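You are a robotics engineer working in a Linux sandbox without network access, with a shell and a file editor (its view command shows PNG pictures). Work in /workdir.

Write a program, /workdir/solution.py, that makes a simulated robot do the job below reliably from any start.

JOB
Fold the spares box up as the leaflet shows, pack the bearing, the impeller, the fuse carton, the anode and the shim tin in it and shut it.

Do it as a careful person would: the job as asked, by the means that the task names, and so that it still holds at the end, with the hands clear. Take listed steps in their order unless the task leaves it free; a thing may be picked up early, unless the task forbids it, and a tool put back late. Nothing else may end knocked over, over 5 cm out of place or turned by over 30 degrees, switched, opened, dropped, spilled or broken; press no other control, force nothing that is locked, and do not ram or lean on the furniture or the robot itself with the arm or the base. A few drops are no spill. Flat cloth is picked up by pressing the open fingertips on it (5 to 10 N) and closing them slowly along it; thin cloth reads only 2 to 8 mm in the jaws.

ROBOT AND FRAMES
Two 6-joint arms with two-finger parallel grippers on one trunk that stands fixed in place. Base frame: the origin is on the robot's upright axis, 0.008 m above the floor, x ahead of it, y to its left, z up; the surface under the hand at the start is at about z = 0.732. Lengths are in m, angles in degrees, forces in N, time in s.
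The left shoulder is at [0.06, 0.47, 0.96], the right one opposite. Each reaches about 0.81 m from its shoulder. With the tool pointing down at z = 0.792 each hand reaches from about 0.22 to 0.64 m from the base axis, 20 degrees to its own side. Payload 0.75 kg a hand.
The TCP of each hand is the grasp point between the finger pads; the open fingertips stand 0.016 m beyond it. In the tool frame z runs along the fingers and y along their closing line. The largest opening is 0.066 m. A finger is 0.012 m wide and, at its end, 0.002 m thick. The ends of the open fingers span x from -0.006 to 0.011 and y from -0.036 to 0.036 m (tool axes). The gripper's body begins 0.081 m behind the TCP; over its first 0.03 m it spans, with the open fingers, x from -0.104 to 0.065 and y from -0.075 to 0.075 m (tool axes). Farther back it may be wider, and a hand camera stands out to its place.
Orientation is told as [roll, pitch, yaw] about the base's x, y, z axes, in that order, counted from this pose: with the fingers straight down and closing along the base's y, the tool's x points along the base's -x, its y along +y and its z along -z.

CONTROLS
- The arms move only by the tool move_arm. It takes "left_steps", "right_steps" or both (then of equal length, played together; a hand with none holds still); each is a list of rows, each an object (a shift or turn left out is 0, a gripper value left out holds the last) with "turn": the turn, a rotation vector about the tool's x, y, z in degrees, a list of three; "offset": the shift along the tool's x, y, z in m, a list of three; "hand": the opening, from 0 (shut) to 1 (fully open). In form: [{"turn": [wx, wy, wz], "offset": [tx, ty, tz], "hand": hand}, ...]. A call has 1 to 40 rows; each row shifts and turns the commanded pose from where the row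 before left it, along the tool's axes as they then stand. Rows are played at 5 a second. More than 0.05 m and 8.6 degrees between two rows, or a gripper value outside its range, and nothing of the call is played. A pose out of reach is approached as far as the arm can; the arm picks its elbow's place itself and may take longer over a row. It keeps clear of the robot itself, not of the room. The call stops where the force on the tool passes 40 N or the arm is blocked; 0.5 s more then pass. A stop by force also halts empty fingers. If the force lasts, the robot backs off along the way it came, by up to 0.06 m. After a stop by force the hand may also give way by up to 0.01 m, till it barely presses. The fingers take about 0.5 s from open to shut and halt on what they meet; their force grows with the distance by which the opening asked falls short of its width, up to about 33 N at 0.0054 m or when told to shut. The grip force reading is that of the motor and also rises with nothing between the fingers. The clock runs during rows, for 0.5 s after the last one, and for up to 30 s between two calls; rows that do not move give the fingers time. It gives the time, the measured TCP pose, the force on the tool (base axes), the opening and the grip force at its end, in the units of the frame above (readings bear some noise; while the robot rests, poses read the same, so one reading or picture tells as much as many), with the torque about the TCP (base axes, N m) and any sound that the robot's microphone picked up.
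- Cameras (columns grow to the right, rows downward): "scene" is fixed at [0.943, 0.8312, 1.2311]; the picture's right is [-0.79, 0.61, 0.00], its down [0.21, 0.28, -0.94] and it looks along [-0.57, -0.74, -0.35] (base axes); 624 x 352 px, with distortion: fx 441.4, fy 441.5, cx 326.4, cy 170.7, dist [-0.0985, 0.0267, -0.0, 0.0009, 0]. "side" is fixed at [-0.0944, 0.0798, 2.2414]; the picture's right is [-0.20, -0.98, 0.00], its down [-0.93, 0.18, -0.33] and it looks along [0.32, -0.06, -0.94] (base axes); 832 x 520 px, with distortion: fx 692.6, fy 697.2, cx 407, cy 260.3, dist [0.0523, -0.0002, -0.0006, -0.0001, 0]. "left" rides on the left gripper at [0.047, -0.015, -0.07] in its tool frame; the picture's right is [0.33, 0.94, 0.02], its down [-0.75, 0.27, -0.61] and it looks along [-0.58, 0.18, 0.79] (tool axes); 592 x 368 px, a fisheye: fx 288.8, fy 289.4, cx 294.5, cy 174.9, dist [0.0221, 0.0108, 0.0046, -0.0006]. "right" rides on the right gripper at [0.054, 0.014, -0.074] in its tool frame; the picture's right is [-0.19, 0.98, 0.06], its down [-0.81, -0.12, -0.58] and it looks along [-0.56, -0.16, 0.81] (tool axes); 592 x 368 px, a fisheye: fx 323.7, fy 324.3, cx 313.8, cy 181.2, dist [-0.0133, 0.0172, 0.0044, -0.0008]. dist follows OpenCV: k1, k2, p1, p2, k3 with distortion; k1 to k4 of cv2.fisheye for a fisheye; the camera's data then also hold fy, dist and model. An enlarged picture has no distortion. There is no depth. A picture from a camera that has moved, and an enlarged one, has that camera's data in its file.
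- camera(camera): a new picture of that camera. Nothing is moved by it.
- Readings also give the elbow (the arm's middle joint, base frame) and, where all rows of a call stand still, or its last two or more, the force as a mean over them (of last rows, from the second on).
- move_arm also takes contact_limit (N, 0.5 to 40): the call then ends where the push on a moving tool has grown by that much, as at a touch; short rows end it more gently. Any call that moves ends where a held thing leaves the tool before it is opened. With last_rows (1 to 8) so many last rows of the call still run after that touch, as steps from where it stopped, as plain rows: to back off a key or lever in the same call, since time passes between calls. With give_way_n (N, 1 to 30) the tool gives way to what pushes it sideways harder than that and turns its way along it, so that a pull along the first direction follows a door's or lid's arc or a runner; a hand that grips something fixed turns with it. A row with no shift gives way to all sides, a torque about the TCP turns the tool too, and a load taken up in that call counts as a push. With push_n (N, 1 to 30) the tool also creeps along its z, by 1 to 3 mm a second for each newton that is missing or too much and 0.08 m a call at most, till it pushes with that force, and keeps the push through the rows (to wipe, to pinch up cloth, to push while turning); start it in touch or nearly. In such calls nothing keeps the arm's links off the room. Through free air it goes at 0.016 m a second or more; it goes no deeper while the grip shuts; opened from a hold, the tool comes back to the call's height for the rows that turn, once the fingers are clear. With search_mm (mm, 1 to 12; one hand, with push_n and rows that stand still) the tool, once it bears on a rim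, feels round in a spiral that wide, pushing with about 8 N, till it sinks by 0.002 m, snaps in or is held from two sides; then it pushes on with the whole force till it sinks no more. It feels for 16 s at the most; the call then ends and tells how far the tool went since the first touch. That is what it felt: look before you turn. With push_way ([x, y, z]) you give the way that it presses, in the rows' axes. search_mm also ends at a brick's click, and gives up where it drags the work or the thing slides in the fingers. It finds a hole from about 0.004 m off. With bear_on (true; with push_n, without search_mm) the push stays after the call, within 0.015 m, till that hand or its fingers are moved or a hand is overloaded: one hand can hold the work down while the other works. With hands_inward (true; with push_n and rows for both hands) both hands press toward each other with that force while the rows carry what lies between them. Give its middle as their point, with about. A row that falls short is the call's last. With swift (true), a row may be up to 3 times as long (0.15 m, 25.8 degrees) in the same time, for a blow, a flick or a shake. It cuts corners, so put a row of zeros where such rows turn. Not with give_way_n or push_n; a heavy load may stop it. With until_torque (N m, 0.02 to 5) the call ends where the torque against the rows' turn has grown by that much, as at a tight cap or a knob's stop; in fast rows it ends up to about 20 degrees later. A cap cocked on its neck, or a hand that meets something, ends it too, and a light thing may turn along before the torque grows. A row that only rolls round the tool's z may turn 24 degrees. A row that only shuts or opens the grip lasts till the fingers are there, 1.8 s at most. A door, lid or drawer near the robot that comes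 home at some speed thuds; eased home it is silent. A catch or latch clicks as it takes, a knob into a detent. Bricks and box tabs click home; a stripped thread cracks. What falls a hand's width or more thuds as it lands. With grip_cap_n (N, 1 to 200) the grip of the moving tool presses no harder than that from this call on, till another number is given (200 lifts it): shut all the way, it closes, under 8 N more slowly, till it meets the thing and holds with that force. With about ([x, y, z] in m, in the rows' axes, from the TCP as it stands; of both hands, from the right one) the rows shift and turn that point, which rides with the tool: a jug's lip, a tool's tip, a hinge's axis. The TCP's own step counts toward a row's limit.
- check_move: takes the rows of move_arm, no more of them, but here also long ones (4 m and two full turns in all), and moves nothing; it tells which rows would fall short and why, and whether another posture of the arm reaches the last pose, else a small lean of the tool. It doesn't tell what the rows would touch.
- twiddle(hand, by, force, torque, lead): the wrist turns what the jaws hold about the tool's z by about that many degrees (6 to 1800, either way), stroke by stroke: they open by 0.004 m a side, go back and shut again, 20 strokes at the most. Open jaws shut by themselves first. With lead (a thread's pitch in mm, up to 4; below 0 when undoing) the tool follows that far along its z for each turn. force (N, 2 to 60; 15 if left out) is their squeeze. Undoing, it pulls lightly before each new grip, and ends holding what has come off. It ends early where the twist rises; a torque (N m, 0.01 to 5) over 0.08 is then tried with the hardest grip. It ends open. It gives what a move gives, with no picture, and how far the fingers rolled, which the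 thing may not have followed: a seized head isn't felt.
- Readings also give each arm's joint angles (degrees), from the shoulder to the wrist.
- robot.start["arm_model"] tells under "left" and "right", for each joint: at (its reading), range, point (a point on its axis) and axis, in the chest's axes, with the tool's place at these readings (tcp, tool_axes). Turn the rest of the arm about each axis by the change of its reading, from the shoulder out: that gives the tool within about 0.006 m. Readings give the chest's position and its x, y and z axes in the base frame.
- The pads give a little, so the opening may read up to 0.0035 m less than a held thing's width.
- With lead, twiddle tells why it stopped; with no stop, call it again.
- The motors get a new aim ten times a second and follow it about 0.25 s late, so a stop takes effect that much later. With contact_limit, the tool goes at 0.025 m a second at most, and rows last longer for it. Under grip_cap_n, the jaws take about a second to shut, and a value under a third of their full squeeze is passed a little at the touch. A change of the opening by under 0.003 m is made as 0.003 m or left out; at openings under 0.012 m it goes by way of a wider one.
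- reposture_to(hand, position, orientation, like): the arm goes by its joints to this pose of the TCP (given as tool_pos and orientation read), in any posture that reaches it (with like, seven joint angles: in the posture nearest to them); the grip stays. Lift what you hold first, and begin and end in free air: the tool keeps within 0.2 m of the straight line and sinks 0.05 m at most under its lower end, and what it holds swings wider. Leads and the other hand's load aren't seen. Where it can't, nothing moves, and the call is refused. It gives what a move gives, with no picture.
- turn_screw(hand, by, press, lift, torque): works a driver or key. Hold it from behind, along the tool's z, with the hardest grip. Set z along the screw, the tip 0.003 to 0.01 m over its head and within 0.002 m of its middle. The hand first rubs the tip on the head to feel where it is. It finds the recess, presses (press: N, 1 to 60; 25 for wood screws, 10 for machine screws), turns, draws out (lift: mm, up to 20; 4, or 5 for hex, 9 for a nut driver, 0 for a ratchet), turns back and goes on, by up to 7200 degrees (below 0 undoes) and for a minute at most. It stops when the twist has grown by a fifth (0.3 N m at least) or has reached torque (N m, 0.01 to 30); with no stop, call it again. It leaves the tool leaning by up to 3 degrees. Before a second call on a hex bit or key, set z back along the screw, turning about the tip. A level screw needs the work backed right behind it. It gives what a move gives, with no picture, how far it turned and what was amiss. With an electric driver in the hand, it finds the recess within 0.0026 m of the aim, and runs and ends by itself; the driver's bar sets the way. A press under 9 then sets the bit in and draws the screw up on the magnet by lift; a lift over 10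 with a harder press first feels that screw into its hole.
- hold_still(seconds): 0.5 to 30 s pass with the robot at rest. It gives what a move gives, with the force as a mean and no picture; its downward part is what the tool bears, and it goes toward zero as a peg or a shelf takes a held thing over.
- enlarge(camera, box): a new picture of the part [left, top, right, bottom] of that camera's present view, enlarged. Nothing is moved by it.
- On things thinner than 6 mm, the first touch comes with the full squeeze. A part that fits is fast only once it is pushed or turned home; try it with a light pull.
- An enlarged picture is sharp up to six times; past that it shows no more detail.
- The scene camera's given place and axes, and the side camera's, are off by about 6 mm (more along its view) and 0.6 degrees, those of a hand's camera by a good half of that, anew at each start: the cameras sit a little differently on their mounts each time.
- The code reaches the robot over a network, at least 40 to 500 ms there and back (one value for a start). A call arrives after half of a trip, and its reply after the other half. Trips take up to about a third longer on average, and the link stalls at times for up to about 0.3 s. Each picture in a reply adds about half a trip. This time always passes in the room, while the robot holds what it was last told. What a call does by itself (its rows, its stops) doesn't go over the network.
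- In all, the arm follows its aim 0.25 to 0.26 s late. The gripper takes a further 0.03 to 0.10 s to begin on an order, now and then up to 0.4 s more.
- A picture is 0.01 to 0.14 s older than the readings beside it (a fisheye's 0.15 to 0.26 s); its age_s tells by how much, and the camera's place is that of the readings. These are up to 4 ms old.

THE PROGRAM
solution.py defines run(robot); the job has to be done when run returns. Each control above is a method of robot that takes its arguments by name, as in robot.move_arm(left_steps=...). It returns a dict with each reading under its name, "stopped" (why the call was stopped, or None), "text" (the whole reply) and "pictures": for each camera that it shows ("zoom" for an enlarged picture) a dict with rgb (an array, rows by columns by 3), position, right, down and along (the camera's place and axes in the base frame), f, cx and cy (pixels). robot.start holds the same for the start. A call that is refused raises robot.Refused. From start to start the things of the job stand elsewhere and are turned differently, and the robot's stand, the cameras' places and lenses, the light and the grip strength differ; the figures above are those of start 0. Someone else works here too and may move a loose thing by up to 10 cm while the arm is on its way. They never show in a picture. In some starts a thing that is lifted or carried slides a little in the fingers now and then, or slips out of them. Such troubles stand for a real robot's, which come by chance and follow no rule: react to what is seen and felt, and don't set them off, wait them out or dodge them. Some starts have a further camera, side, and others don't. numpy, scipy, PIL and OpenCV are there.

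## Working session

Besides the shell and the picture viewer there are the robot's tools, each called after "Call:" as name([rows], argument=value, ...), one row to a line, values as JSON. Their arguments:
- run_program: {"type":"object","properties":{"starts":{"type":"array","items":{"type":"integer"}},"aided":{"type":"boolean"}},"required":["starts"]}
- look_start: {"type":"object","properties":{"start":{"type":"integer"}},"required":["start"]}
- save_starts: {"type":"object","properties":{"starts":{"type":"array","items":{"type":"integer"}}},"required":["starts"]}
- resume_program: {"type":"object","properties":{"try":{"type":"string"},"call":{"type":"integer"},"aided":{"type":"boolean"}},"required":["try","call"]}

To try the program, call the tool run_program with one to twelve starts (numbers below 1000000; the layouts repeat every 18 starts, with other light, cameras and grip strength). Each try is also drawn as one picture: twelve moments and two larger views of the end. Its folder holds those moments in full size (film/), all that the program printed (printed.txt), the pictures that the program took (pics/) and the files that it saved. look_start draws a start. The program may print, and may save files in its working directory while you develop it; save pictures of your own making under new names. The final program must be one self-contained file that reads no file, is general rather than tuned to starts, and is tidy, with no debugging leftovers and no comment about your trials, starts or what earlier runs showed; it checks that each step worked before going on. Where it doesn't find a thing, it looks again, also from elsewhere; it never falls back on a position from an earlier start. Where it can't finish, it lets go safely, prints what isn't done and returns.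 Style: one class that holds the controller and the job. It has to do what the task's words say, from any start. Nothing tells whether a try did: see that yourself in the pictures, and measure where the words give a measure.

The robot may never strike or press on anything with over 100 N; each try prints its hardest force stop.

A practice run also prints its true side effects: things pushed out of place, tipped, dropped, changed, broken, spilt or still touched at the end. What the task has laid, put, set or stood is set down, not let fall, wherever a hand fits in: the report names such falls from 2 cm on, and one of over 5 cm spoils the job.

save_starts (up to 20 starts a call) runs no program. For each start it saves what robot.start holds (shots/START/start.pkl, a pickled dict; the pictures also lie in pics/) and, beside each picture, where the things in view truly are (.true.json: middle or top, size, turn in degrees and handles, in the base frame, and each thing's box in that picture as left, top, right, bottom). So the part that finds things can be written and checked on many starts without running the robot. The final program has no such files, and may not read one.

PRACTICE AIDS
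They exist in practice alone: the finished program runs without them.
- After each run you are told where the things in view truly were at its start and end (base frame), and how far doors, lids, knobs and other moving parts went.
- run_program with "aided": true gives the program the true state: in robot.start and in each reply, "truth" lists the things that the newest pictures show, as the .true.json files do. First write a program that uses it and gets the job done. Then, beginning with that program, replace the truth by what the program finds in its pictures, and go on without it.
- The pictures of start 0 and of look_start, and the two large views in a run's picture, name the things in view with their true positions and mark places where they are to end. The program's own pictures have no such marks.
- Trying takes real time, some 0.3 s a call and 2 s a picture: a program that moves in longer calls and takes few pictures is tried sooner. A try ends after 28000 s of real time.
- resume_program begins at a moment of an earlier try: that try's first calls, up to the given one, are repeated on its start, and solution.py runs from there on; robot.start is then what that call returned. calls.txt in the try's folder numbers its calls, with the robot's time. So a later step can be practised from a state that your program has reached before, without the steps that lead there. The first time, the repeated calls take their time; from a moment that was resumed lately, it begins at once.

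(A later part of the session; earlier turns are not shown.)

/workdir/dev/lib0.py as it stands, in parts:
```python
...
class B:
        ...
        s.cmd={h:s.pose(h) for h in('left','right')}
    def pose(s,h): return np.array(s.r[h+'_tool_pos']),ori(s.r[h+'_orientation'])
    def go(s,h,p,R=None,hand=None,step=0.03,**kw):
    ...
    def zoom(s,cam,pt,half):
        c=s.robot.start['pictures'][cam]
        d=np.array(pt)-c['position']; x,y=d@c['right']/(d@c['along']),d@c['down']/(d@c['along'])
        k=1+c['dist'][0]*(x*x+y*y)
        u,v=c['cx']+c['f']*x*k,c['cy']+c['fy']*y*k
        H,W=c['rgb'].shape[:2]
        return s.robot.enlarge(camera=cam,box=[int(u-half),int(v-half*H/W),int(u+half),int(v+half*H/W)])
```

```bash
cd /workdir; cut -c1-190 runs/004_start9/printed.txt | head -9; cat > dev/rect.py <<'E'
import json,glob,numpy as np,cv2
from PIL import Image
fs=sorted(glob.glob('runs/004_start9/pics/*zoom.png'))
a=np.radians(20.6)
c=np.array([0.381,-0.103,0.744]); X=np.array([np.cos(a),np.sin(a),0]); Y=np.array([-X[1],X[0],0])
S=3000
ys=np.arange(0.35,-0.21,-1/S); xs=np.arange(0.17,-0.17,-1/S)
G=c+xs[:,None,None]*X+ys[None,:,None]*Y
out=np.zeros(G.shape); w=np.zeros(G.shape[:2])
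for f in fs[:6]:
    m=json.load(open(f[:-3]+'json')); im=np.array(Image.open(f).convert('RGB'))
    d=G-m['position']; z=d@m['along']; u=(m['cx']+m['f']*(d@m['right'])/z).astype('f4'); v=(m['cy']+m['f']*(d@m['down'])/z).astype('f4')
    ok=(u>1)&(v>1)&(u<im.shape[1]-2)&(v<im.shape[0]-2)
    out+=cv2.remap(im,u,v,1)*ok[...,None]; w+=ok
out=(out/np.maximum(w,1)[...,None]).astype('u1')
Image.fromarray(out).save('dev/blank.png')
ims=[np.array(Image.open(f).convert('RGB').resize((624,390))) for f in fs[6:]]
Image.fromarray(np.hstack([np.vstack(ims[4*k:4*k+4]) for k in range(3)])).save('dev/l1.png')
E
python3 dev/rect.py
```

```text
left t 3.0 cmd [0.35 0.42 1.  ] err mm [-0.4 -2.4 -5. ] deg [-0.5  0.7  0. ] F [11.7, -3.1, 3.0] q [9.9, -10.3, 0.0, 114.0, 0.6, 77.0, 9.7] None
right t 4.3 cmd [ 0.35 -0.42  1.  ] err mm [ 2.4  2.7 -2.1] deg [-0.1  0.6  0. ] F [12.7, 3.7, 3.1] q [10.2, -9.9, 0.0, 113.0, 0.0, 77.5, 10.2] None
right t 7.3 cmd [ 0.35 -0.25  1.03] err mm [ 2.2 -2.7 -0.8] deg [-0.5  0.1 -0.2] F [8.0, 5.0, 4.1] q [32.0, -15.9, 0.0, 117.8, 11.0, 50.2, -22.8] None
right t 10.0 cmd [ 0.33 -0.1   1.1 ] err mm [-1.7 -3.4 -2.2] deg [-1.   0.1 -0.1] F [-6.4, -8.8, 1.1] q [43.1, -3.1, 0.0, 134.5, 149.4, 56.1, -170.5] None
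right t 10.8 cmd [ 0.33 -0.1   1.1 ] err mm [-1.7 -3.  -1.8] deg [-0.8 -0.1 -0.1] F [-6.4, -8.3, 1.6] q [43.1, -2.9, 0.0, 134.4, 149.6, 56.4, -170.6] None
POSE [0.3283, -0.103, 1.0982] [[0.2747, -0.8909, 0.3617], [0.0721, 0.3942, 0.9162], [-0.9588, -0.2256, 0.1725]]
right t 12.2 cmd [ 0.33 -0.1   1.1 ] err mm [-1.3 -2.5 -1.9] deg [-0.5 -0.  -0. ] F [-5.0, -8.4, -1.6] q [43.2, -2.7, 0.0, 134.4, 150.0, 56.7, -170.8] None
POSE [0.3287, -0.1025, 1.0981] [[0.2734, -0.8915, 0.3613], [0.0769, 0.3946, 0.9156], [-0.9588, -0.2226, 0.1764]]
right t 13.3 cmd [ 0.33 -0.1   1.1 ] err mm [-0.8 -2.2 -1.6] deg [29.7 77.8 15.4] F [-6.2, -4.3, -2.1] q [42.9, -2.7, 0.0, 134.0, 148.7, 56.5, -175.1] None
```

View /workdir/dev/blank.png

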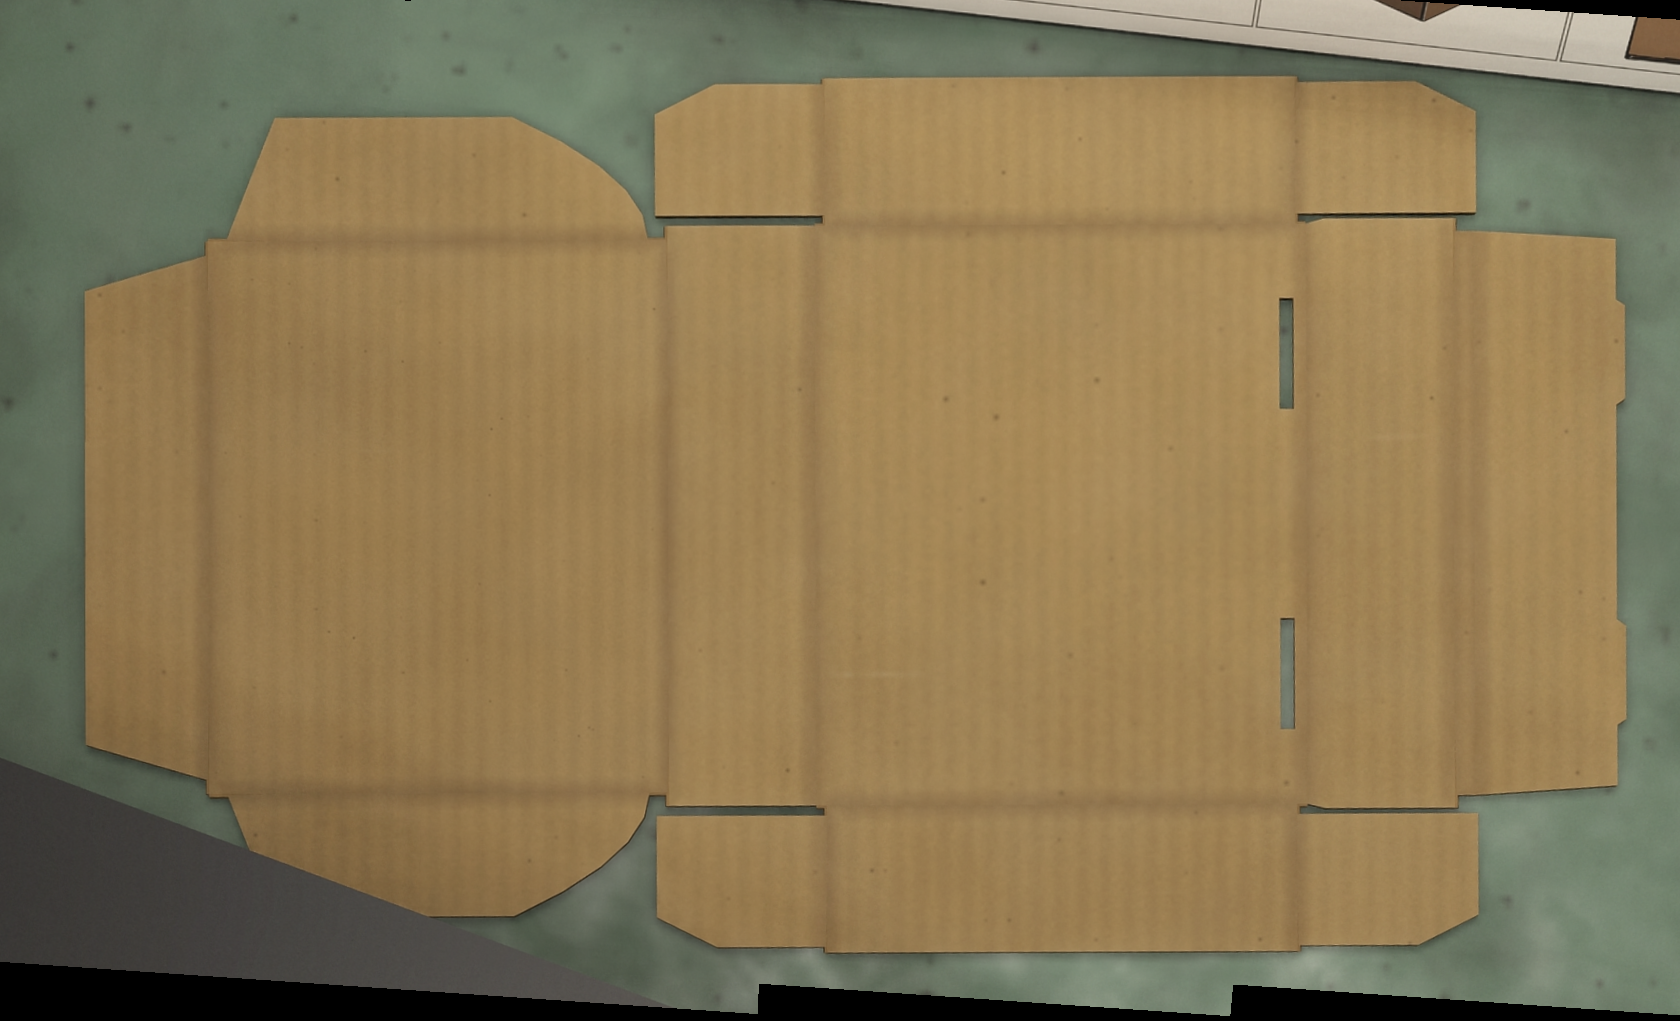

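```bash
cd /workdir; cat > dev/geo.py <<'E'
import numpy as np, cv2
from scipy.spatial.transform import Rotation as Rot
HANDS=('left','right')
SHOULDER={'left':np.array([.06,.47,.96]),'right':np.array([.06,-.47,.96])}
SIGN={'left':np.array([-1,1,1,-1,1,-1.]),'right':np.ones(6)}
QLO=np.radians([-175,-104,14,-175,-105,-175]); QHI=np.radians([175,70,178,175,126,175])
R0=np.diag([-1.,1,-1])
def ori(rpy): return Rot.from_euler('xyz',rpy,degrees=True).as_matrix()@R0
def rpy(R): return Rot.from_matrix(R@R0).as_euler('xyz',degrees=True)
def Rz(a): c,s=np.cos(a),np.sin(a); return np.array([[c,-s,0],[s,c,0],[0,0,1]])
def Ry(a): c,s=np.cos(a),np.sin(a); return np.array([[c,0,s],[0,1,0],[-s,0,c]])
def T_(R,p): T=np.eye(4); T[:3,:3]=R; T[:3,3]=p; return T
def chain(h,q):
    A=Rz(q[0]); B=A@Ry(q[1]); C=B@Ry(q[2]); D=C@Rz(q[3]); E=D@Ry(q[4]); F=E@Rz(q[5])
    s=SHOULDER[h]; e=s+B@[.05955,0,.3]; w=e+.3*C[:,2]; p=w+.19974*F[:,2]
    return np.array([s,s,e,w,w,w]),np.array([A[:,2],A[:,1],A[:,1],C[:,2],D[:,1],F[:,2]]),T_(F,p)
def fk(h,q): return chain(h,q)[2]
def jac(h,q):
    P,A,T=chain(h,q); return np.vstack([np.cross(A,T[:3,3]-P).T,A.T])
def ik(h,T,near=None):
    w=T[:3,3]-.19974*T[:3,2]-SHOULDER[h]; L1=np.hypot(.05955,.3); off=np.arctan2(.05955,.3)
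    d=np.linalg.norm(w); c=(d*d-L1*L1-.09)/(2*L1*.3)
    if abs(c)>1: return None
    b=np.arccos(c); q1=np.arctan2(w[1],w[0])
    q2=np.arctan2(np.hypot(w[0],w[1]),w[2])-np.arctan2(.3*np.sin(b),L1+.3*c)-off; q3=b+off
    M=(Rz(q1)@Ry(q2+q3)).T@T[:3,:3]
    sols=[np.array([q1,q2,q3,np.arctan2(s*M[1,2],s*M[0,2]),s*np.arccos(np.clip(M[2,2],-1,1)),np.arctan2(s*M[2,1],-s*M[2,0])]) for s in (1,-1)]
    return sols[0] if near is None else min(sols,key=lambda q:np.abs(q-near).sum())
def meas(r,h): return T_(ori(r[h+'_orientation']),r[h+'_tool_pos'])
def measq(r,h): return np.radians(np.delete(r[h+'_joint angles'],2))*SIGN[h]
E
cat > solution.py <<'E'
import sys,pickle; sys.path.insert(0,'/workdir/dev')
from geo import *
from lib0 import B
def run(robot):
    b=B(robot); log=[]
    r=robot.start; Q={}
    for h in HANDS:
        T=T_(ori([0,0,0]),[.35,.42 if h=='left' else -.42,1.0])
        r=robot.reposture_to(hand=h,position=T[:3,3].tolist(),orientation=[0,0,0]); Q[h]=ik(h,T)
        print(h,r['time_s'],r[h+'_tool_pos'],r[h+'_orientation'],r[h+'_force'])
    def goq(h,q,hand=None):
        n=int(max(1,np.ceil(np.linalg.norm((q-Q[h])*[2,2,1.5,1,1,1])/np.radians(5)))); rows=[]; T=fk(h,Q[h])
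        for i in range(n):
            U=fk(h,Q[h]+(q-Q[h])*(i+1)/n); D=np.linalg.inv(T)@U; T=U
            rows.append({'offset':D[:3,3].tolist(),'turn':Rot.from_matrix(D[:3,:3]).as_rotvec(degrees=True).tolist()})
            if hand is not None: rows[-1]['hand']=hand
        for k in range(0,n,40): r=robot.move_arm(**{h+'_steps':rows[k:k+40]})
        Q[h]=q
        print(h,r['time_s'],np.degrees(q).round(0),np.degrees(measq(r,h)-q).round(1),r['stopped'])
        return r
    P=np.array([0.40,-0.05,1.15])
    cam=robot.start['pictures']['side']['position']
    x=(P-cam)/np.linalg.norm(P-cam); z=np.array([.1,.9,0]); z-=x*(x@z); z/=np.linalg.norm(z)
    q=ik('right',T_(np.column_stack([x,np.cross(z,x),z]),P),np.radians([40,0,120,0,-40,0]))
    for roll in (0,-90):
      for hand in (0,1):
        r=goq('right',q+np.radians([0,0,0,0,0,roll]),hand); T=meas(r,'right')
        for d,half in((.1,230),(.03,75)): log.append(('grip',r,b.zoom('side',T[:3,3]-d*T[:3,2],half)['pictures']['zoom']))
    rng=np.random.default_rng(0)
    for h in ('right','left'):
        k=0
        while k<30:
            az=50 if h=='right' else -50
            R=Rot.from_rotvec(np.r_[rng.uniform(-35,35,2),0],degrees=True).as_matrix()@ori([0,0,az+rng.uniform(-130,130)])
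            p=np.array([rng.uniform(.33,.4),rng.uniform(-.25,.2),rng.uniform(.82,.93)])
            T=T_(R,p); q=ik(h,T)
            if q is None or (q<QLO+.15).any() or (q>QHI-.15).any() or q[4]<.4: continue
            al=R@[-.57,0,.8]; c=p+R@[.05,0,-.07]
            if al[2]>-.55: continue
            g=c+al*(.744-c[2])/al[2]
            if np.hypot(g[0]-.36,(g[1]+.04)*.6)>.09: continue
            if min((p+R@v)[0] for v in ([-.11,0,-.1],[0,.08,-.08],[0,-.08,-.08],[.07,0,-.07]))<.25: continue
            r=goq(h,q,1 if k<28 else 0); k+=1
            log.append((h,r,robot.camera(camera=h)['pictures'][h],q))
            if k in(28,30): log.append((h+'zoom',r,robot.enlarge(camera=h,box=[160,40,460,226])['pictures']['zoom']))
        goq(h,ik(h,T_(ori([0,0,0]),[.35,.42 if h=='left' else -.42,1.0])))
    pickle.dump(log,open('log.pkl','wb'))
E
```

```text
(no output)
```

Call:
run_program(starts=[9])

```text
start 9: the program ran to its end; ended at 361 s after 143 calls; force stops 0; side effects: none; picture: runs/005_start9/film.png
truly, at the start (base frame, m): spares box middle [0.381, -0.103, 0.743], turned 21.0 degrees; bearing middle [0.384, -0.399, 0.752], turned 77.0 degrees; spares box inside top [0.38, -0.101, 0.744], turned 21.0 degrees; impeller middle [0.495, -0.364, 0.752], turned 123.0 degrees; fuse carton middle [0.675, -0.428, 0.751], turned -122.0 degrees; anode middle [0.54, 0.221, 0.751], turned 127.0 degrees; shim tin middle [0.339, 0.292, 0.752], turned -120.0 degrees; spares box lid middle [0.308, 0.091, 0.743], turned to 0.0 degrees (shut 90.0, open 0.0); spares box back wall middle [0.343, -0.003, 0.743], turned to -0.0 degrees (shut 90.0, open 0.0); spares box inner wall middle [0.438, -0.254, 0.743], turned to -0.0 degrees (shut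 90.0, open 0.0); spares box right lid wing middle [0.411, 0.133, 0.743], turned to 0.0 degrees (shut 90.0, open 0.0); spares box wall top middle [0.428, -0.228, 0.743], turned to -0.0 degrees (shut 90.0, open 0.0); spares box left front ear middle [0.305, -0.246, 0.743], turned to -0.0 degrees (shut 90.0, open 0.0); spares box right back ear middle [0.457, 0.039, 0.743], turned to 0.0 degrees (shut 90.0, open 0.0); spares box front wall middle [0.418, -0.202, 0.743], turned to -0.0 degrees (shut 90.0, open 0.0); spares box lid flap middle [0.274, 0.182, 0.743], turned to 0.0 degrees (shut 90.0, open 0.0)
truly, at the end (base frame, m): spares box middle [0.381, -0.103, 0.743], turned 21.0 degrees; bearing middle [0.384, -0.399, 0.752], turned 77.0 degrees; spares box inside top [0.38, -0.101, 0.744], turned 21.0 degrees; impeller middle [0.495, -0.364, 0.752], turned 123.0 degrees; fuse carton middle [0.675, -0.428, 0.751], turned -122.0 degrees; anode middle [0.54, 0.221, 0.751], turned 127.0 degrees; shim tin middle [0.339, 0.292, 0.752], turned -120.0 degrees; spares box left front ear middle [0.305, -0.246, 0.743], turned to -0.0 degrees (shut 90.0, open 0.0); spares box inner wall middle [0.438, -0.254, 0.743], turned to -0.0 degrees (shut 90.0, open 0.0); spares box wall top middle [0.428, -0.228, 0.743], turned to -0.0 degrees (shut 90.0, open 0.0); spares box front wall middle [0.418, -0.202, 0.743], turned to -0.0 degrees (shut 90.0, open 0.0); spares box lid flap middle [0.274, 0.182, 0.743], turned to 0.0 degrees (shut 90.0, open 0.0); spares box left side middle [0.267, -0.145, 0.743], turned to 0.0 degrees (shut 90.0, open 0.0); spares box right lid wing middle [0.411, 0.133, 0.743], turned to 0.0 degrees (shut 90.0, open 0.0); spares box right front ear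 middle [0.532, -0.161, 0.743], turned to -0.0 degrees (shut 90.0, open 0.0); spares box lid middle [0.308, 0.091, 0.743], turned to 0.0 degrees (shut 90.0, open 0.0)
truly, parts that move: spares box lid turns from 90 (shut) to 0 (open) degrees: 0 at the start, 0 to 0 on the way, 0 at the end; spares box back wall turns from 90 (shut) to 0 (open) degrees: -0 at the start, -0 to -0 on the way, -0 at the end; spares box inner wall turns from 90 (shut) to 0 (open) degrees: -0 at the start, -0 to -0 on the way, -0 at the end; spares box right lid wing turns from 90 (shut) to 0 (open) degrees: 0 at the start, 0 to 0 on the way, 0 at the end; spares box wall top turns from 90 (shut) to 0 (open) degrees: -0 at the start, -0 to -0 on the way, -0 at the end; spares box left front ear turns from 90 (shut) to 0 (open) degrees: -0 at the start, -0 to -0 on the way, -0 at the end; spares box right back ear turns from 90 (shut) to 0 (open) degrees: 0 at the start, 0 to 0 on the way, 0 at the end; spares box front wall turns from 90 (shut) to 0 (open) degrees: -0 at the start, -0 to -0 on the way, -0 at the end
0.1  0.4  0.1] None
left 209.3 [-64.  59.  38.  20.  84.  59.] [ 0.   0.4  0.7 -0.1  0.1 -0.5] None
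left 214.4 [-47.  42.  76. -24.  63.   2.] [-0.2  2.8 -0.3  0.5  0.5 -0.1] None
left 218.2 [-42.  21.  98.  -9.  70.  45.] [-0.1  2.3 -0.4 -0.  -0.  -0.4] None
left 223.5 [-41.  49.  61. -33.  75. -28.] [-0.1  0.2  1.3  0.4 -0.2  0.5] None
left 226.6 [-51.  50.  40. -13. 105. -58.] [ 0.2  0.4  1.4 -0.1 -0.8  0.3] None
left 232.1 [-64.  48.  68.  34.  83.  38.] [ 0.2  1.  -0.4 -0.2  0.5 -0.4] None
left 234.8 [-52.  44.  69.  -7.  76.  35.] [-0.   2.8 -0.1  0.4  0.2  0.4] None
left 238.7 [-47.  40.  67. -13.  69. 111.] [-0.1  3.   0.8  0.5  0.3 -0.5] None
left 243.3 [-69.  46.  68.  37.  62.  41.] [ 0.2  0.4  0.1 -0.2  0.2  0.1] None
left 251.0 [-41.  26. 104. -45.  46. -82.] [-0.3  2.5 -0.6  0.7  0.5 -0.2] None
left 257.2 [-62.  39.  81.  36.  46.  12.] [ 0.1  0.3  0.7 -0.3  0.  -0.3] None
left 262.5 [-42.  49.  52. -25.  97. -40.] [-0.2  0.3  1.   0.5 -0.6  0.5] None
left 269.5 [-57.  41.  69.  13.  56.  98.] [ 0.   2.8  0.1  0.2  0.3 -0.3] None
left 277.1 [-56.  45.  67.   3.  69. -71.] [-0.3  0.3  0.7  0.  -0.   0.4] None
left 281.0 [-64.  43.  72.  26.  53.  -4.] [ 0.2  1.9  0.  -0.5  0.2 -0.3] None
left 285.8 [-37.  33.  94. -47.  67.  17.] [-0.2  2.7 -0.4  0.8 -0.1 -0.1] None
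left 287.9 [-38.  35.  81. -35.  73.  39.] [ 0.2  0.5  1.  -0.1 -0.5 -0.1] None
left 291.1 [-28.  24. 111. -43.  57.  31.] [-0.4  2.  -0.1  0.5  0.1 -0. ] None
left 297.8 [-54.  51.  39.  -5. 114.  24.] [ 0.3 -0.1  1.5 -0.2 -0.7  0.1] None
left 304.2 [ -57.   54.   49.  -13.   56. -107.] [0.2 0.4 0.2 0.  0.5 0.8] None
left 308.9 [-55.  49.  51.  -5.  82. -20.] [-0.2  2.6  0.6 -0.  -0.6 -0.3] None
left 313.0 [-55.  53.  50. -28.  59. -97.] [0.1 0.2 0.8 0.4 0.1 0.4] None
left 320.8 [-60.  50.  59.  -2.  47.  78.] [ 0.2  3.  -0.1 -0.2  0.7 -0.1] None
left 324.9 [-50.  26.  95. -19.  31.  95.] [-0.2  2.5 -0.  -0.   0.4  0.1] None
left 327.1 [-47.  25.  93.   1.  57.  73.] [-0.1  2.3  1.  -0.2 -0.4  0.4] None
left 333.6 [-60.  60.  31.  21. 115.  28.] [ 0.2 -0.1  1.8 -0.2 -0.8  0.4] None
left 339.9 [-52.  24.  93.   0.  53.  17.] [-0.1  2.2  0.   0.2  0.4  0.2] None
left 345.7 [ -56.   27.  102.    0.   27. -108.] [ 0.3  0.   0.  -0.3  0.4  0.8] None
left 349.9 [-52.  43.  69. -32.  52. -68.] [-0.1  0.   1.2  0.3 -0.2 -0.2] None
left 352.5 [ -60.   37.   68.  -18.   44. -110.] [0.  2.8 1.  0.1 0.3 0.1] None
left 361.0 [-10. -11. 114.   0.  77. -10.] [-0.1  1.5 -0.   0.1 -0.2 -0.3] None
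```

```bash
cd /workdir; head -8 runs/005_start9/printed.txt; ls -l --time-style=full-iso runs/005_start9 | cut -c30-; cat > dev/grip.py <<'E'
import pickle,sys; sys.path.insert(0,'dev')
from geo import *
from PIL import Image
log=pickle.load(open('runs/005_start9/log.pkl','rb'))
g=[l for l in log if l[0]=='grip']
def rect(l,axis,S,zr,yr):
    T=meas(l[1],'right'); m=l[2]
    zs=np.arange(zr[0],zr[1],1/S); ys=np.arange(yr[0],yr[1],1/S)
    G=T[:3,3]+zs[None,:,None]*T[:3,2]+ys[:,None,None]*T[:3,axis]
    d=G-m['position']; z=d@m['along']; u=(m['cx']+m['f']*(d@m['right'])/z).astype('f4'); v=(m['cy']+m['f']*(d@m['down'])/z).astype('f4')
    im=(255*(cv2.remap(m['rgb'],u,v,1)/255)**.6).astype('u1')
    for z in np.arange(np.ceil(zr[0]*100),zr[1]*100):
        k=int((z/100-zr[0])*S); im[::3,k]=(0,255,255)
        if z%2==0: cv2.putText(im,str(int(z*10)),(k,12),0,.4,(255,255,255))
    for y in np.arange(np.ceil(yr[0]*100),yr[1]*100-.01):
        k=int((y/100-yr[0])*S); im[k,::3]=(0,255,255); cv2.putText(im,str(int(y*10)),(0,k),0,.4,(255,255,255))
    return im
a=np.hstack([rect(g[2],1,3000,(-.23,.03),(-.12,.09)),rect(g[4],0,3000,(-.23,.03),(-.12,.09))])
b=np.hstack([rect(g[1],1,6000,(-.1,.03),(-.05,.05)),rect(g[5],0,6000,(-.1,.03),(-.05,.05))])
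w=min(a.shape[1],b.shape[1]); Image.fromarray(np.vstack([a[:,:w],b[:,:w]])).save('dev/l1.png')
E
python3 dev/grip.py
```

```text
left 1.9 [0.3507, 0.4187, 0.9932] [0.3, 1.7, 0.0] [11.7, -3.4, 2.9]
right 3.0 [0.3515, -0.4181, 0.9925] [-0.5, 1.6, 0.0] [12.7, 3.8, 2.8]
right 10.6 [ 34.  13. 101. -63. -63.  34.] [-0.   0.3  0.8 -0.2  0.6 -0. ] None
right 11.9 [ 34.  13. 101. -63. -63.  34.] [-0.   0.6  0.7 -0.2  0.1 -0. ] None
right 16.3 [ 34.  13. 101. -63. -63. -56.] [-0.   0.6  0.7 -0.1  0.1 -0.2] None
right 17.6 [ 34.  13. 101. -63. -63. -56.] [-0.   0.6  0.7  0.   0.1 -0.4] None
right 28.4 [  58.   61.   23.   -3.   85. -121.] [-0.1  0.6  0.5 -0.2 -0.3  0.2] None
right 34.0 [ 37.  31.  78.   5.  88. -69.] [ 0.3  2.9 -0.6 -0.3 -0.2 -0.3] None

2731 1970-01-01 00:00:00.000000000 +0000 calls.txt
4096 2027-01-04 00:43:33.234834696 +0000 film
3928 1970-01-01 00:00:00.000000000 +0000 film.png
5897 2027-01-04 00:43:22.494834182 +0000 log.pkl
4096 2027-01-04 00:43:17.866087020 +0000 pics
5414 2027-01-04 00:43:22.466834181 +0000 printed.txt
2665 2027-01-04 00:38:21.361005634 +0000 solution.py
```

View /workdir/dev/l1.png

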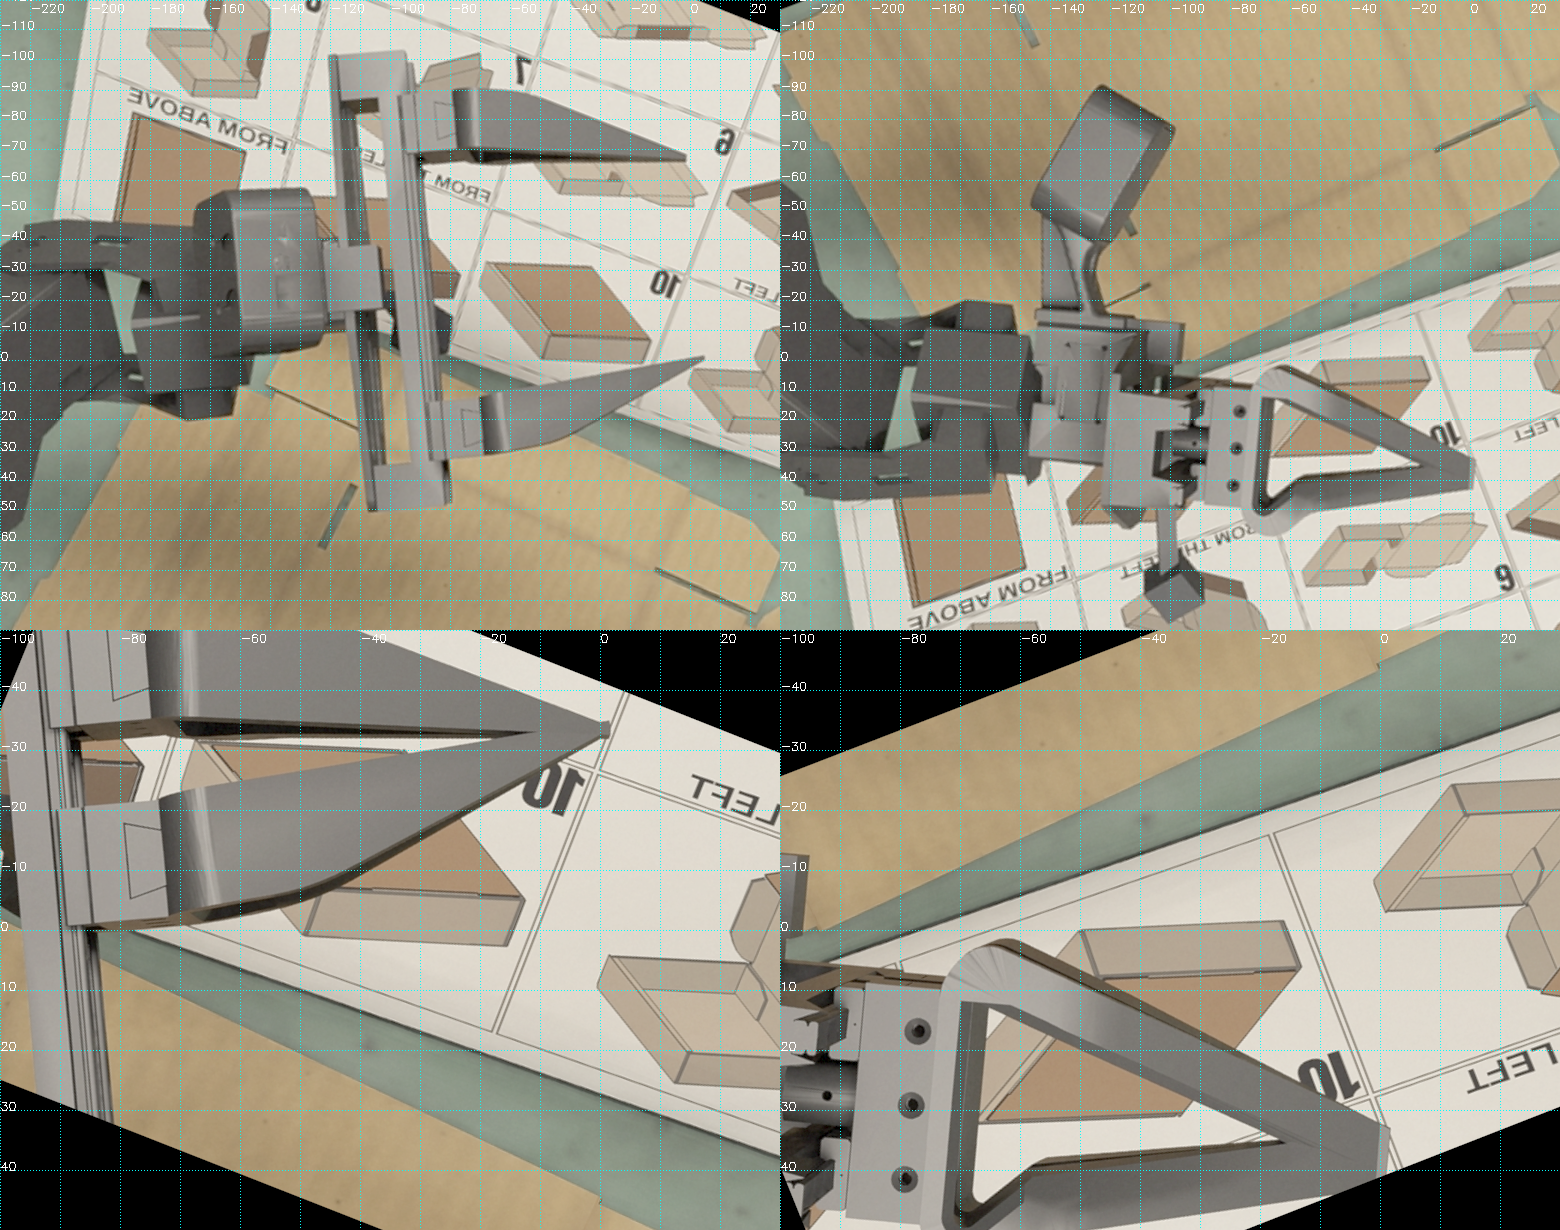

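```bash
cd /workdir
python3 - <<'E'
import pickle,numpy as np,cv2
from PIL import Image
log=pickle.load(open('runs/005_start9/log.pkl','rb'))
R=[l for l in log if l[0]=='right']; L=[l for l in log if l[0]=='left']; Z=[l for l in log if 'zoom' in l[0]]
ims=[cv2.resize(l[2]['rgb'],(592,368)) for l in [R[1],R[5],R[29],L[3],L[27],L[29],Z[1],Z[2],Z[3]]]
Image.fromarray(np.vstack([np.hstack(ims[3*k:3*k+3]) for k in range(3)])).save('dev/l1.png')
print([ (z[2]['rgb'].shape,z[2]['f'],z[2]['cx'],z[2]['cy'],z[2]['along']) for z in Z], L[29][2]['along'])
E
```

```text
[((592, 592, 3), 504.8, 249.4, 413.1, array([ 0.1074,  0.3765, -0.9202])), ((592, 592, 3), 504.8, 249.4, 413.1, array([-0.2611,  0.305 , -0.9158])), ((592, 592, 3), 533.2, 289.3, 420.9, array([ 0.3725,  0.2044, -0.9053])), ((592, 592, 3), 533.2, 289.3, 420.9, array([ 0.139 ,  0.0229, -0.9901]))] [ 0.1388  0.0227 -0.9901]
```

View /workdir/dev/l1.png

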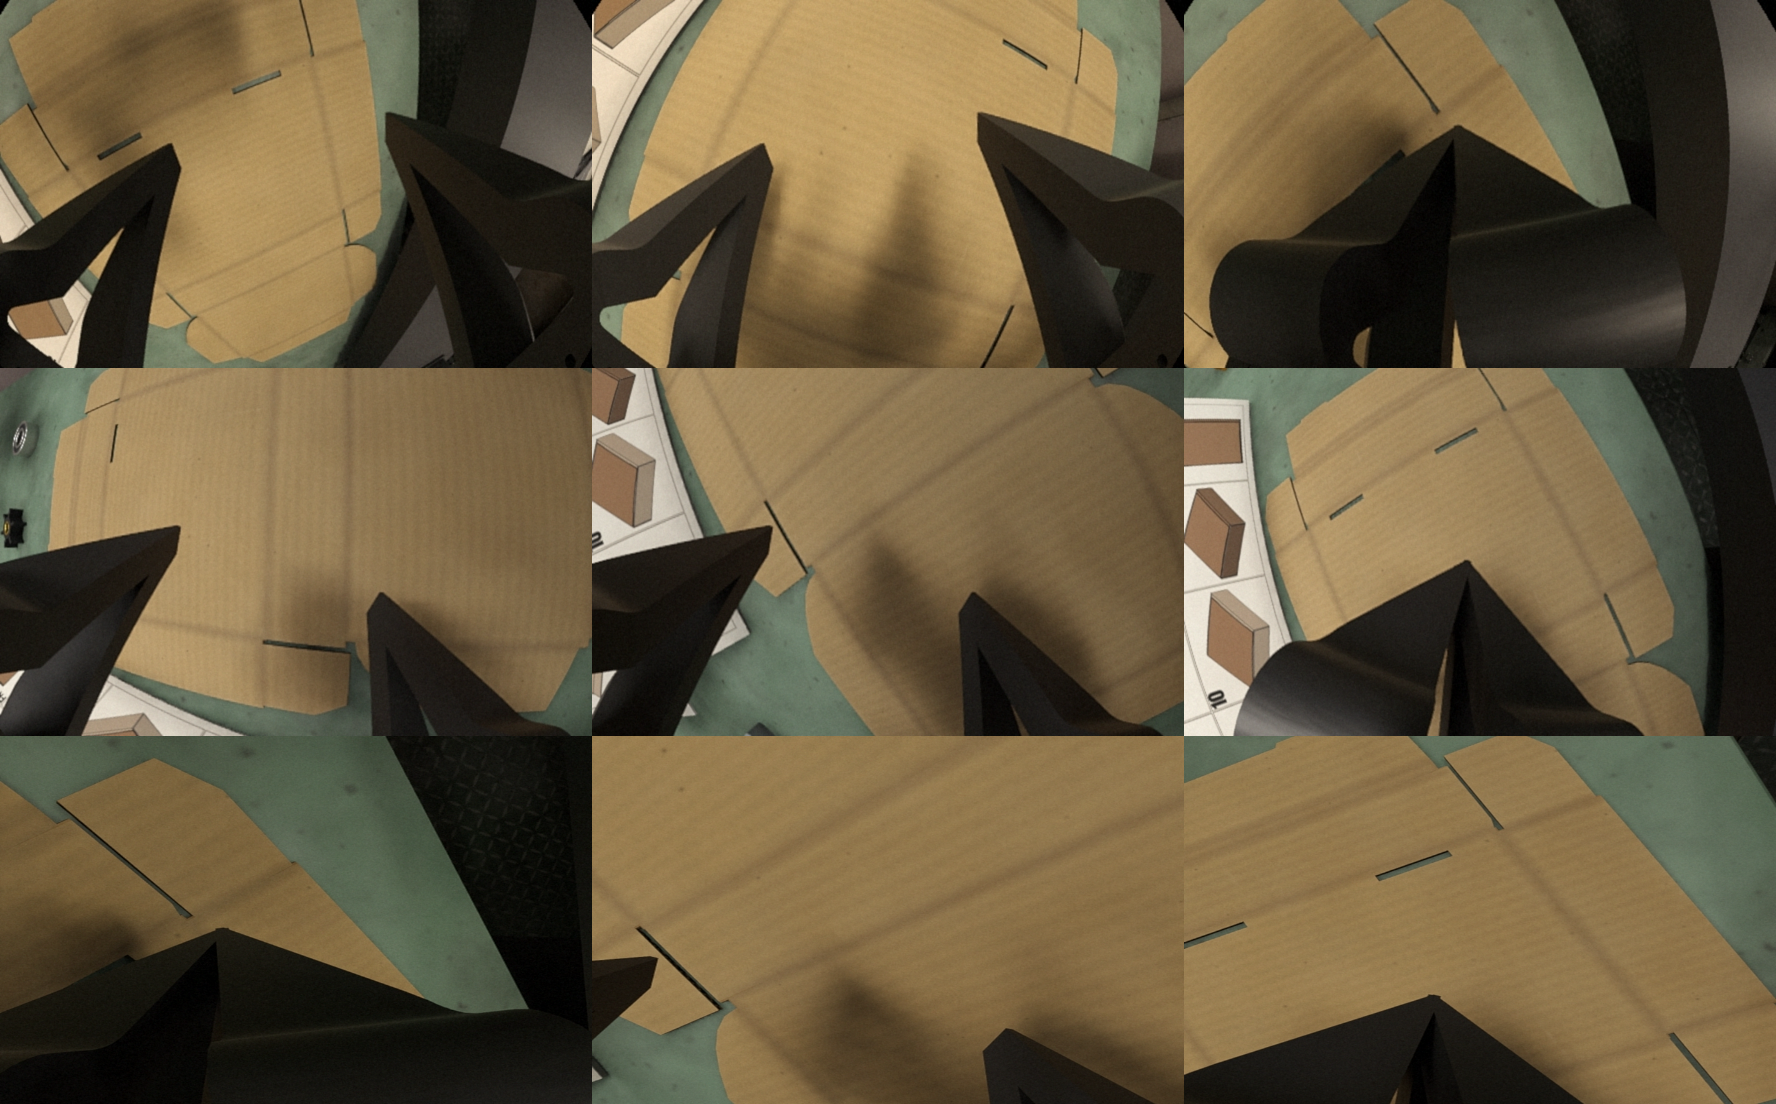

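```bash
cd /workdir; cat > dev/vis.py <<'E'
from geo import *
from scipy.optimize import least_squares
from scipy.ndimage import map_coordinates
def sym(half): return half+[(-x,y) for x,y in half[::-1]]
PANELS={'base':(None,None,sym([(96.6,-81.8),(96.6,81.7)])),
 'front':('base',((0,-81.8),(-1,0)),sym([(98.1,-131.7),(98.1,-81.8)])),
 'top':('front',((0,-130.6),(-1,0)),sym([(94.2,-137.4),(94.2,-130.6)])),
 'inner':('top',((0,-137.4),(-1,0)),sym([(35.5,-185.2),(37.2,-188),(69,-188),(71,-185.2),(91.2,-185.2),(94,-137.4)])),
 'back':('base',((0,81.7),(1,0)),sym([(96.7,81.7),(96.7,131.7)])),
 'lid':('back',((0,130.9),(1,0)),sym([(93,130.9),(93,284.8)])),
 'flap':('lid',((0,283.8),(1,0)),sym([(87.5,283.8),(75.7,325.3)]))}
for n,s in(('R',1),('L',-1)):
    m=lambda p:[(s*x,y) for x,y in p][::s]
    PANELS['side'+n]=('base',((s*96.6,0),(0,-s)),m([(96.6,-79),(145.8,-79),(145.8,79),(96.6,79)]))
    PANELS['fear'+n]=('side'+n,((s*121.7,-78.2),(-1,0)),m([(100,-138.6),(133.8,-138.6),(143.8,-119),(143.8,-78.2),(100,-78.2)]))
    PANELS['bear'+n]=('side'+n,((s*121.7,78.3),(1,0)),m([(100,78.3),(143.8,78.3),(143.8,115.3),(133.8,135.1),(100,135.1)]))
    PANELS['wing'+n]=('lid',((s*92,207.5),(0,-s)),m([(92,137.5),(100.5,139),(108.5,144.4),(117,154),(125,166.5),(133,182.5),(133,262),(92,278)]))
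SLOTS=[[(s*35,-73),(s*35,-77.6),(s*71.8,-77.6),(s*71.8,-73)] for s in(1,-1)]
def camT(c):
    U,_,V=np.linalg.svd(np.column_stack([c['right'],c['down'],c['along']])); return T_(U@V,c['position'])
def inv(T): return T_(T[:3,:3].T,-T[:3,:3].T@T[:3,3])
def ap(T,P): return np.asarray(P)@T[:3,:3].T+T[:3,3]
def se3(v): return T_(Rot.from_rotvec(v[3:6]).as_matrix(),v[:3])
def log3(T): return np.r_[T[:3,3],Rot.from_matrix(T[:3,:3]).as_rotvec()]
def proj(c,P):
    x,y,z=np.moveaxis(P,-1,0); k=c.get('dist')
    if c.get('model')=='fisheye':
        r=np.hypot(x,y)+1e-12; t=np.minimum(np.arctan2(r,z),1.7); s=t*(1+k[0]*t**2+k[1]*t**4+k[2]*t**6+k[3]*t**8)/r; x,y=x*s,y*s
    else:
        z=np.maximum(z,1e-3); x,y=x/z,y/z
        if k is not None:
            r=np.minimum(x*x+y*y,3); s=1+k[0]*r+k[1]*r*r+k[4]*r**3
            x,y=x*s+2*k[2]*x*y+k[3]*(r+2*x*x),y*s+k[2]*(r+2*y*y)+2*k[3]*x*y
    return np.stack([c['cx']+c['f']*x,c['cy']+c.get('fy',c['f'])*y],-1)
def rays(c,uv):
    K=np.array([[c['f'],0,c['cx']],[0,c.get('fy',c['f']),c['cy']],[0,0,1]]); uv=np.asarray(uv,float).reshape(-1,1,2)
    n=cv2.fisheye.undistortPoints(uv,K,np.array(c['dist'],float)) if c.get('model')=='fisheye' else cv2.undistortPoints(uv,K,np.array(c.get('dist',[0]*5),float))
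    d=np.c_[n[:,0],np.ones(len(n))]; return d/np.linalg.norm(d,axis=1)[:,None]
def sdf():
    m=np.zeros((3200,2400),'u1'); f=lambda p:np.round((np.array(p)+[300,330])*4*16).astype('i4')
    for n,(_,_,p) in PANELS.items(): cv2.fillPoly(m,[f(p)],1,shift=4)
    for p in SLOTS: cv2.fillPoly(m,[f(p)],0,shift=4)
    return (cv2.distanceTransform(1-m,2,0)-cv2.distanceTransform(m,2,0)+m)/4000
SDF=sdf()
def look(P): return map_coordinates(SDF,[(P[:,1]+.33)*4000,(P[:,0]+.3)*4000],order=1,mode='nearest')
def outline(c):
    im=cv2.GaussianBlur(c['rgb'].astype('f4'),(0,0),.8)+4
    w=np.log(im[...,0]/im[...,1]); card=(w>.07)&(im[...,0]>55)&(im[...,2]<.8*im[...,0]); green=(w<-.08)&(im[...,1]>35)
    card=cv2.morphologyEx(card.astype('u1'),cv2.MORPH_OPEN,np.ones((3,3)))
    e=(card-cv2.erode(card,cv2.getStructuringElement(cv2.MORPH_CROSS,(3,3))))&cv2.dilate(green.astype('u1'),np.ones((9,9)))
    v,u=np.nonzero(e); red=im[...,0]
    g=np.c_[cv2.Sobel(red,5,1,0,ksize=5)[v,u],cv2.Sobel(red,5,0,1,ksize=5)[v,u]]; g/=np.linalg.norm(g,axis=1)[:,None]+1e-9
    ts=np.arange(-3,3.01,.25); p=np.c_[u,v][:,None]+ts[:,None]*g[:,None]
    pr=map_coordinates(red,[p[...,1],p[...,0]],order=3,mode='nearest'); k=np.gradient(pr,axis=1).argmax(1)
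    return p[np.arange(len(p)),k]
E
cat > dev/cal1.py <<'E'
import pickle,sys
from vis import *
from PIL import Image
log=pickle.load(open('../runs/005_start9/log.pkl','rb'))
B=T_(Rz(np.radians(20.6)),[.381,-.103,.7443])
out=[];ims=[]
for l in log:
    if l[0] not in HANDS: continue
    h,r,c,qc=l; uv=outline(c); D=rays(c,uv); C0=inv(B)@camT(c)
    def res(x,pw):
        C=C0@se3(x); d=D@C[:3,:3].T; t=C[2,3]/np.maximum(-d[:,2],.05); return np.r_[look(C[:3,3]+t[:,None]*d)/t*c['f'],x*pw/[.02,.02,.02,.06,.06,.06]]
    x=np.zeros(6)
    for sc,pw in((15,30),(5,10),(1.5,1),(.5,.1)): s=least_squares(res,x,loss='cauchy',f_scale=sc,args=(pw,),x_scale=[.01]*3+[.05]*3); x=s.x
    sd=np.sqrt(np.diag(np.linalg.inv(s.jac.T@s.jac)))*1.5
    Ct=B@C0@se3(x); T=meas(r,h); Tt=Ct@inv(camT(c))@T
    inl=np.mean(np.abs(s.fun)<1)
    print(h[0],np.degrees(measq(r,h)).round(0),len(uv),round(inl,2),((Tt-T)[:3,3]*1000).round(1),Rot.from_matrix(Tt[:3,:3]@T[:3,:3].T).as_rotvec(degrees=True).round(1),(sd[:3].max()*1000).round(1))
    out.append((h,ik(h,T,measq(r,h)),qc,Ct,inv(T)@camT(c),inl,s.jac.T@s.jac,np.r_[r[h+'_force'],r[h+'_wrist_torque']]))
pickle.dump(out,open('cal1.pkl','wb'))
E
cd dev; python3 cal1.py | awk 'NR%2==0'
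```

```text
r [ 37.  34.  77.   5.  88. -69.] 292 1.0 [-3.8 -2.3 -2.3] [ 2.1  4.2 -0.8] 0.8
r [  52.   35.   86.  -11.   68. -114.] 259 0.78 [ -3.9 -13.6  -7.1] [ 0.1  3.9 -3.8] 2.2
r [ 68.  61.  44. -38.  95. -74.] 308 0.6 [  3.5 -26.3 -13. ] [-0.7  4.4 -4. ] 2.1
r [ 59.  43.  76. -10.  69.   3.] 127 0.91 [  0.9 -13.2  -8.5] [-0.6  5.  -4.4] 2.3
r [ 48.  36.  71.  26.  59. 107.] 60 0.98 [ 6.1 -3.9 -4.5] [1.4 3.7 0.8] 3.2
r [ 58.  47.  63. -24.  86. -44.] 116 0.98 [ -1.7 -18.1 -10.9] [-0.3  4.9 -2.7] 3.9
r [ 40.  36.  80.  -3.  90. -46.] 4 1.0 [-10.4  -3.2   5. ] [-0.2  1.   0.3] 284.5
r [44. 40. 67. 21. 80. 90.] 243 0.96 [ 1.4 -5.4 -2.1] [1.9 4.2 0.3] 0.8
r [ 41.  40.  77.  17.  81. -12.] 261 0.93 [-2.  -0.5  0.3] [ 2.1  4.1 -1.1] 0.7
r [53. 59. 39. 18. 96. 76.] 304 0.22 [ -27.5 -155.2  -63. ] [ 18.8 -18.4  13.9] 2.1
r [ 44.  23.  90.   6.  66. -95.] 228 0.85 [-3.7 -5.5 -7.1] [ 0.8  3.9 -2.6] 1.3
r [ 36.  29.  98.  16.  53. -56.] 343 0.83 [-2.6 -1.4 -2.8] [ 1.4  4.2 -2.4] 0.7
r [38. 32. 94. 38. 70. 79.] 181 0.91 [ 3.7 -1.6  1.9] [ 3.   3.3 -0.9] 1.8
r [20. 28. 93. 41. 83. 11.] 204 0.39 [-16.4 131.8  27.1] [-10.1   3.9  -5.2] 6.1
r [ 43.  41.  81.   2.  90. -46.] 35 0.93 [-10.5  -7.7   5.6] [ 2.1 -0.  -1.4] 274.1
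l [-47.  44.  75. -23.  64.   2.] 343 0.97 [-0.9 -0.2  0.7] [-2.7  0.5  1.3] 0.9
l [-41.  49.  62. -33.  75. -28.] 675 0.96 [-3.5  0.7  4.3] [-3.2 -0.2  0.4] 0.4
l [-63.  49.  68.  34.  83.  38.] 499 0.98 [-1.1  5.2 -4.5] [-2.8  2.7  1.6] 1.6
l [-47.  43.  67. -13.  69. 110.] 756 0.96 [ 2.  -3.9 -0.2] [-2.6  0.8  1.4] 0.3
l [-42.  28. 104. -44.  46. -82.] 584 0.96 [-0.4 -4.5  3.1] [-2.2 -0.9  1.2] 0.7
l [-42.  50.  53. -24.  96. -40.] 915 0.88 [-5.1  0.2  1.4] [-3.2  0.1  0.4] 0.6
l [-57.  45.  68.   3.  69. -71.] 552 0.85 [-6.6 -0.2 -1.9] [-2.6  1.7 -0.2] 1.2
l [-37.  35.  93. -46.  67.  17.] 647 0.9 [ 0.8 -1.5 -0.5] [-2.1 -1.   1.9] 0.3
l [-29.  26. 111. -43.  57.  31.] 722 0.92 [ 2.5 -0.9 -0.2] [-2.2 -0.7  1.8] 0.2
l [ -57.   54.   49.  -13.   57. -106.] 747 1.0 [-3.6 -2.8  4.7] [-2.6  0.6 -0.1] 0.4
l [-55.  54.  51. -27.  59. -97.] 672 0.99 [-3.3 -2.9  5.7] [-3.   0.5 -0. ] 0.6
l [-50.  29.  95. -19.  32.  95.] 607 0.9 [ 7.8 -2.7  0.9] [-2.   0.1  1.3] 0.8
l [-60.  60.  32.  21. 115.  28.] 544 0.98 [-0.6  5.2 -4.7] [-2.7  2.7 -0.4] 0.8
l [ -56.   27.  102.    0.   28. -107.] 521 0.98 [-2.6 -1.5  0.3] [-2.2  0.6  0.8] 0.6
l [ -60.   40.   69.  -18.   44. -110.] 707 0.98 [-2.1 -2.   2.5] [-2.6  1.2  0.6] 1.0
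```

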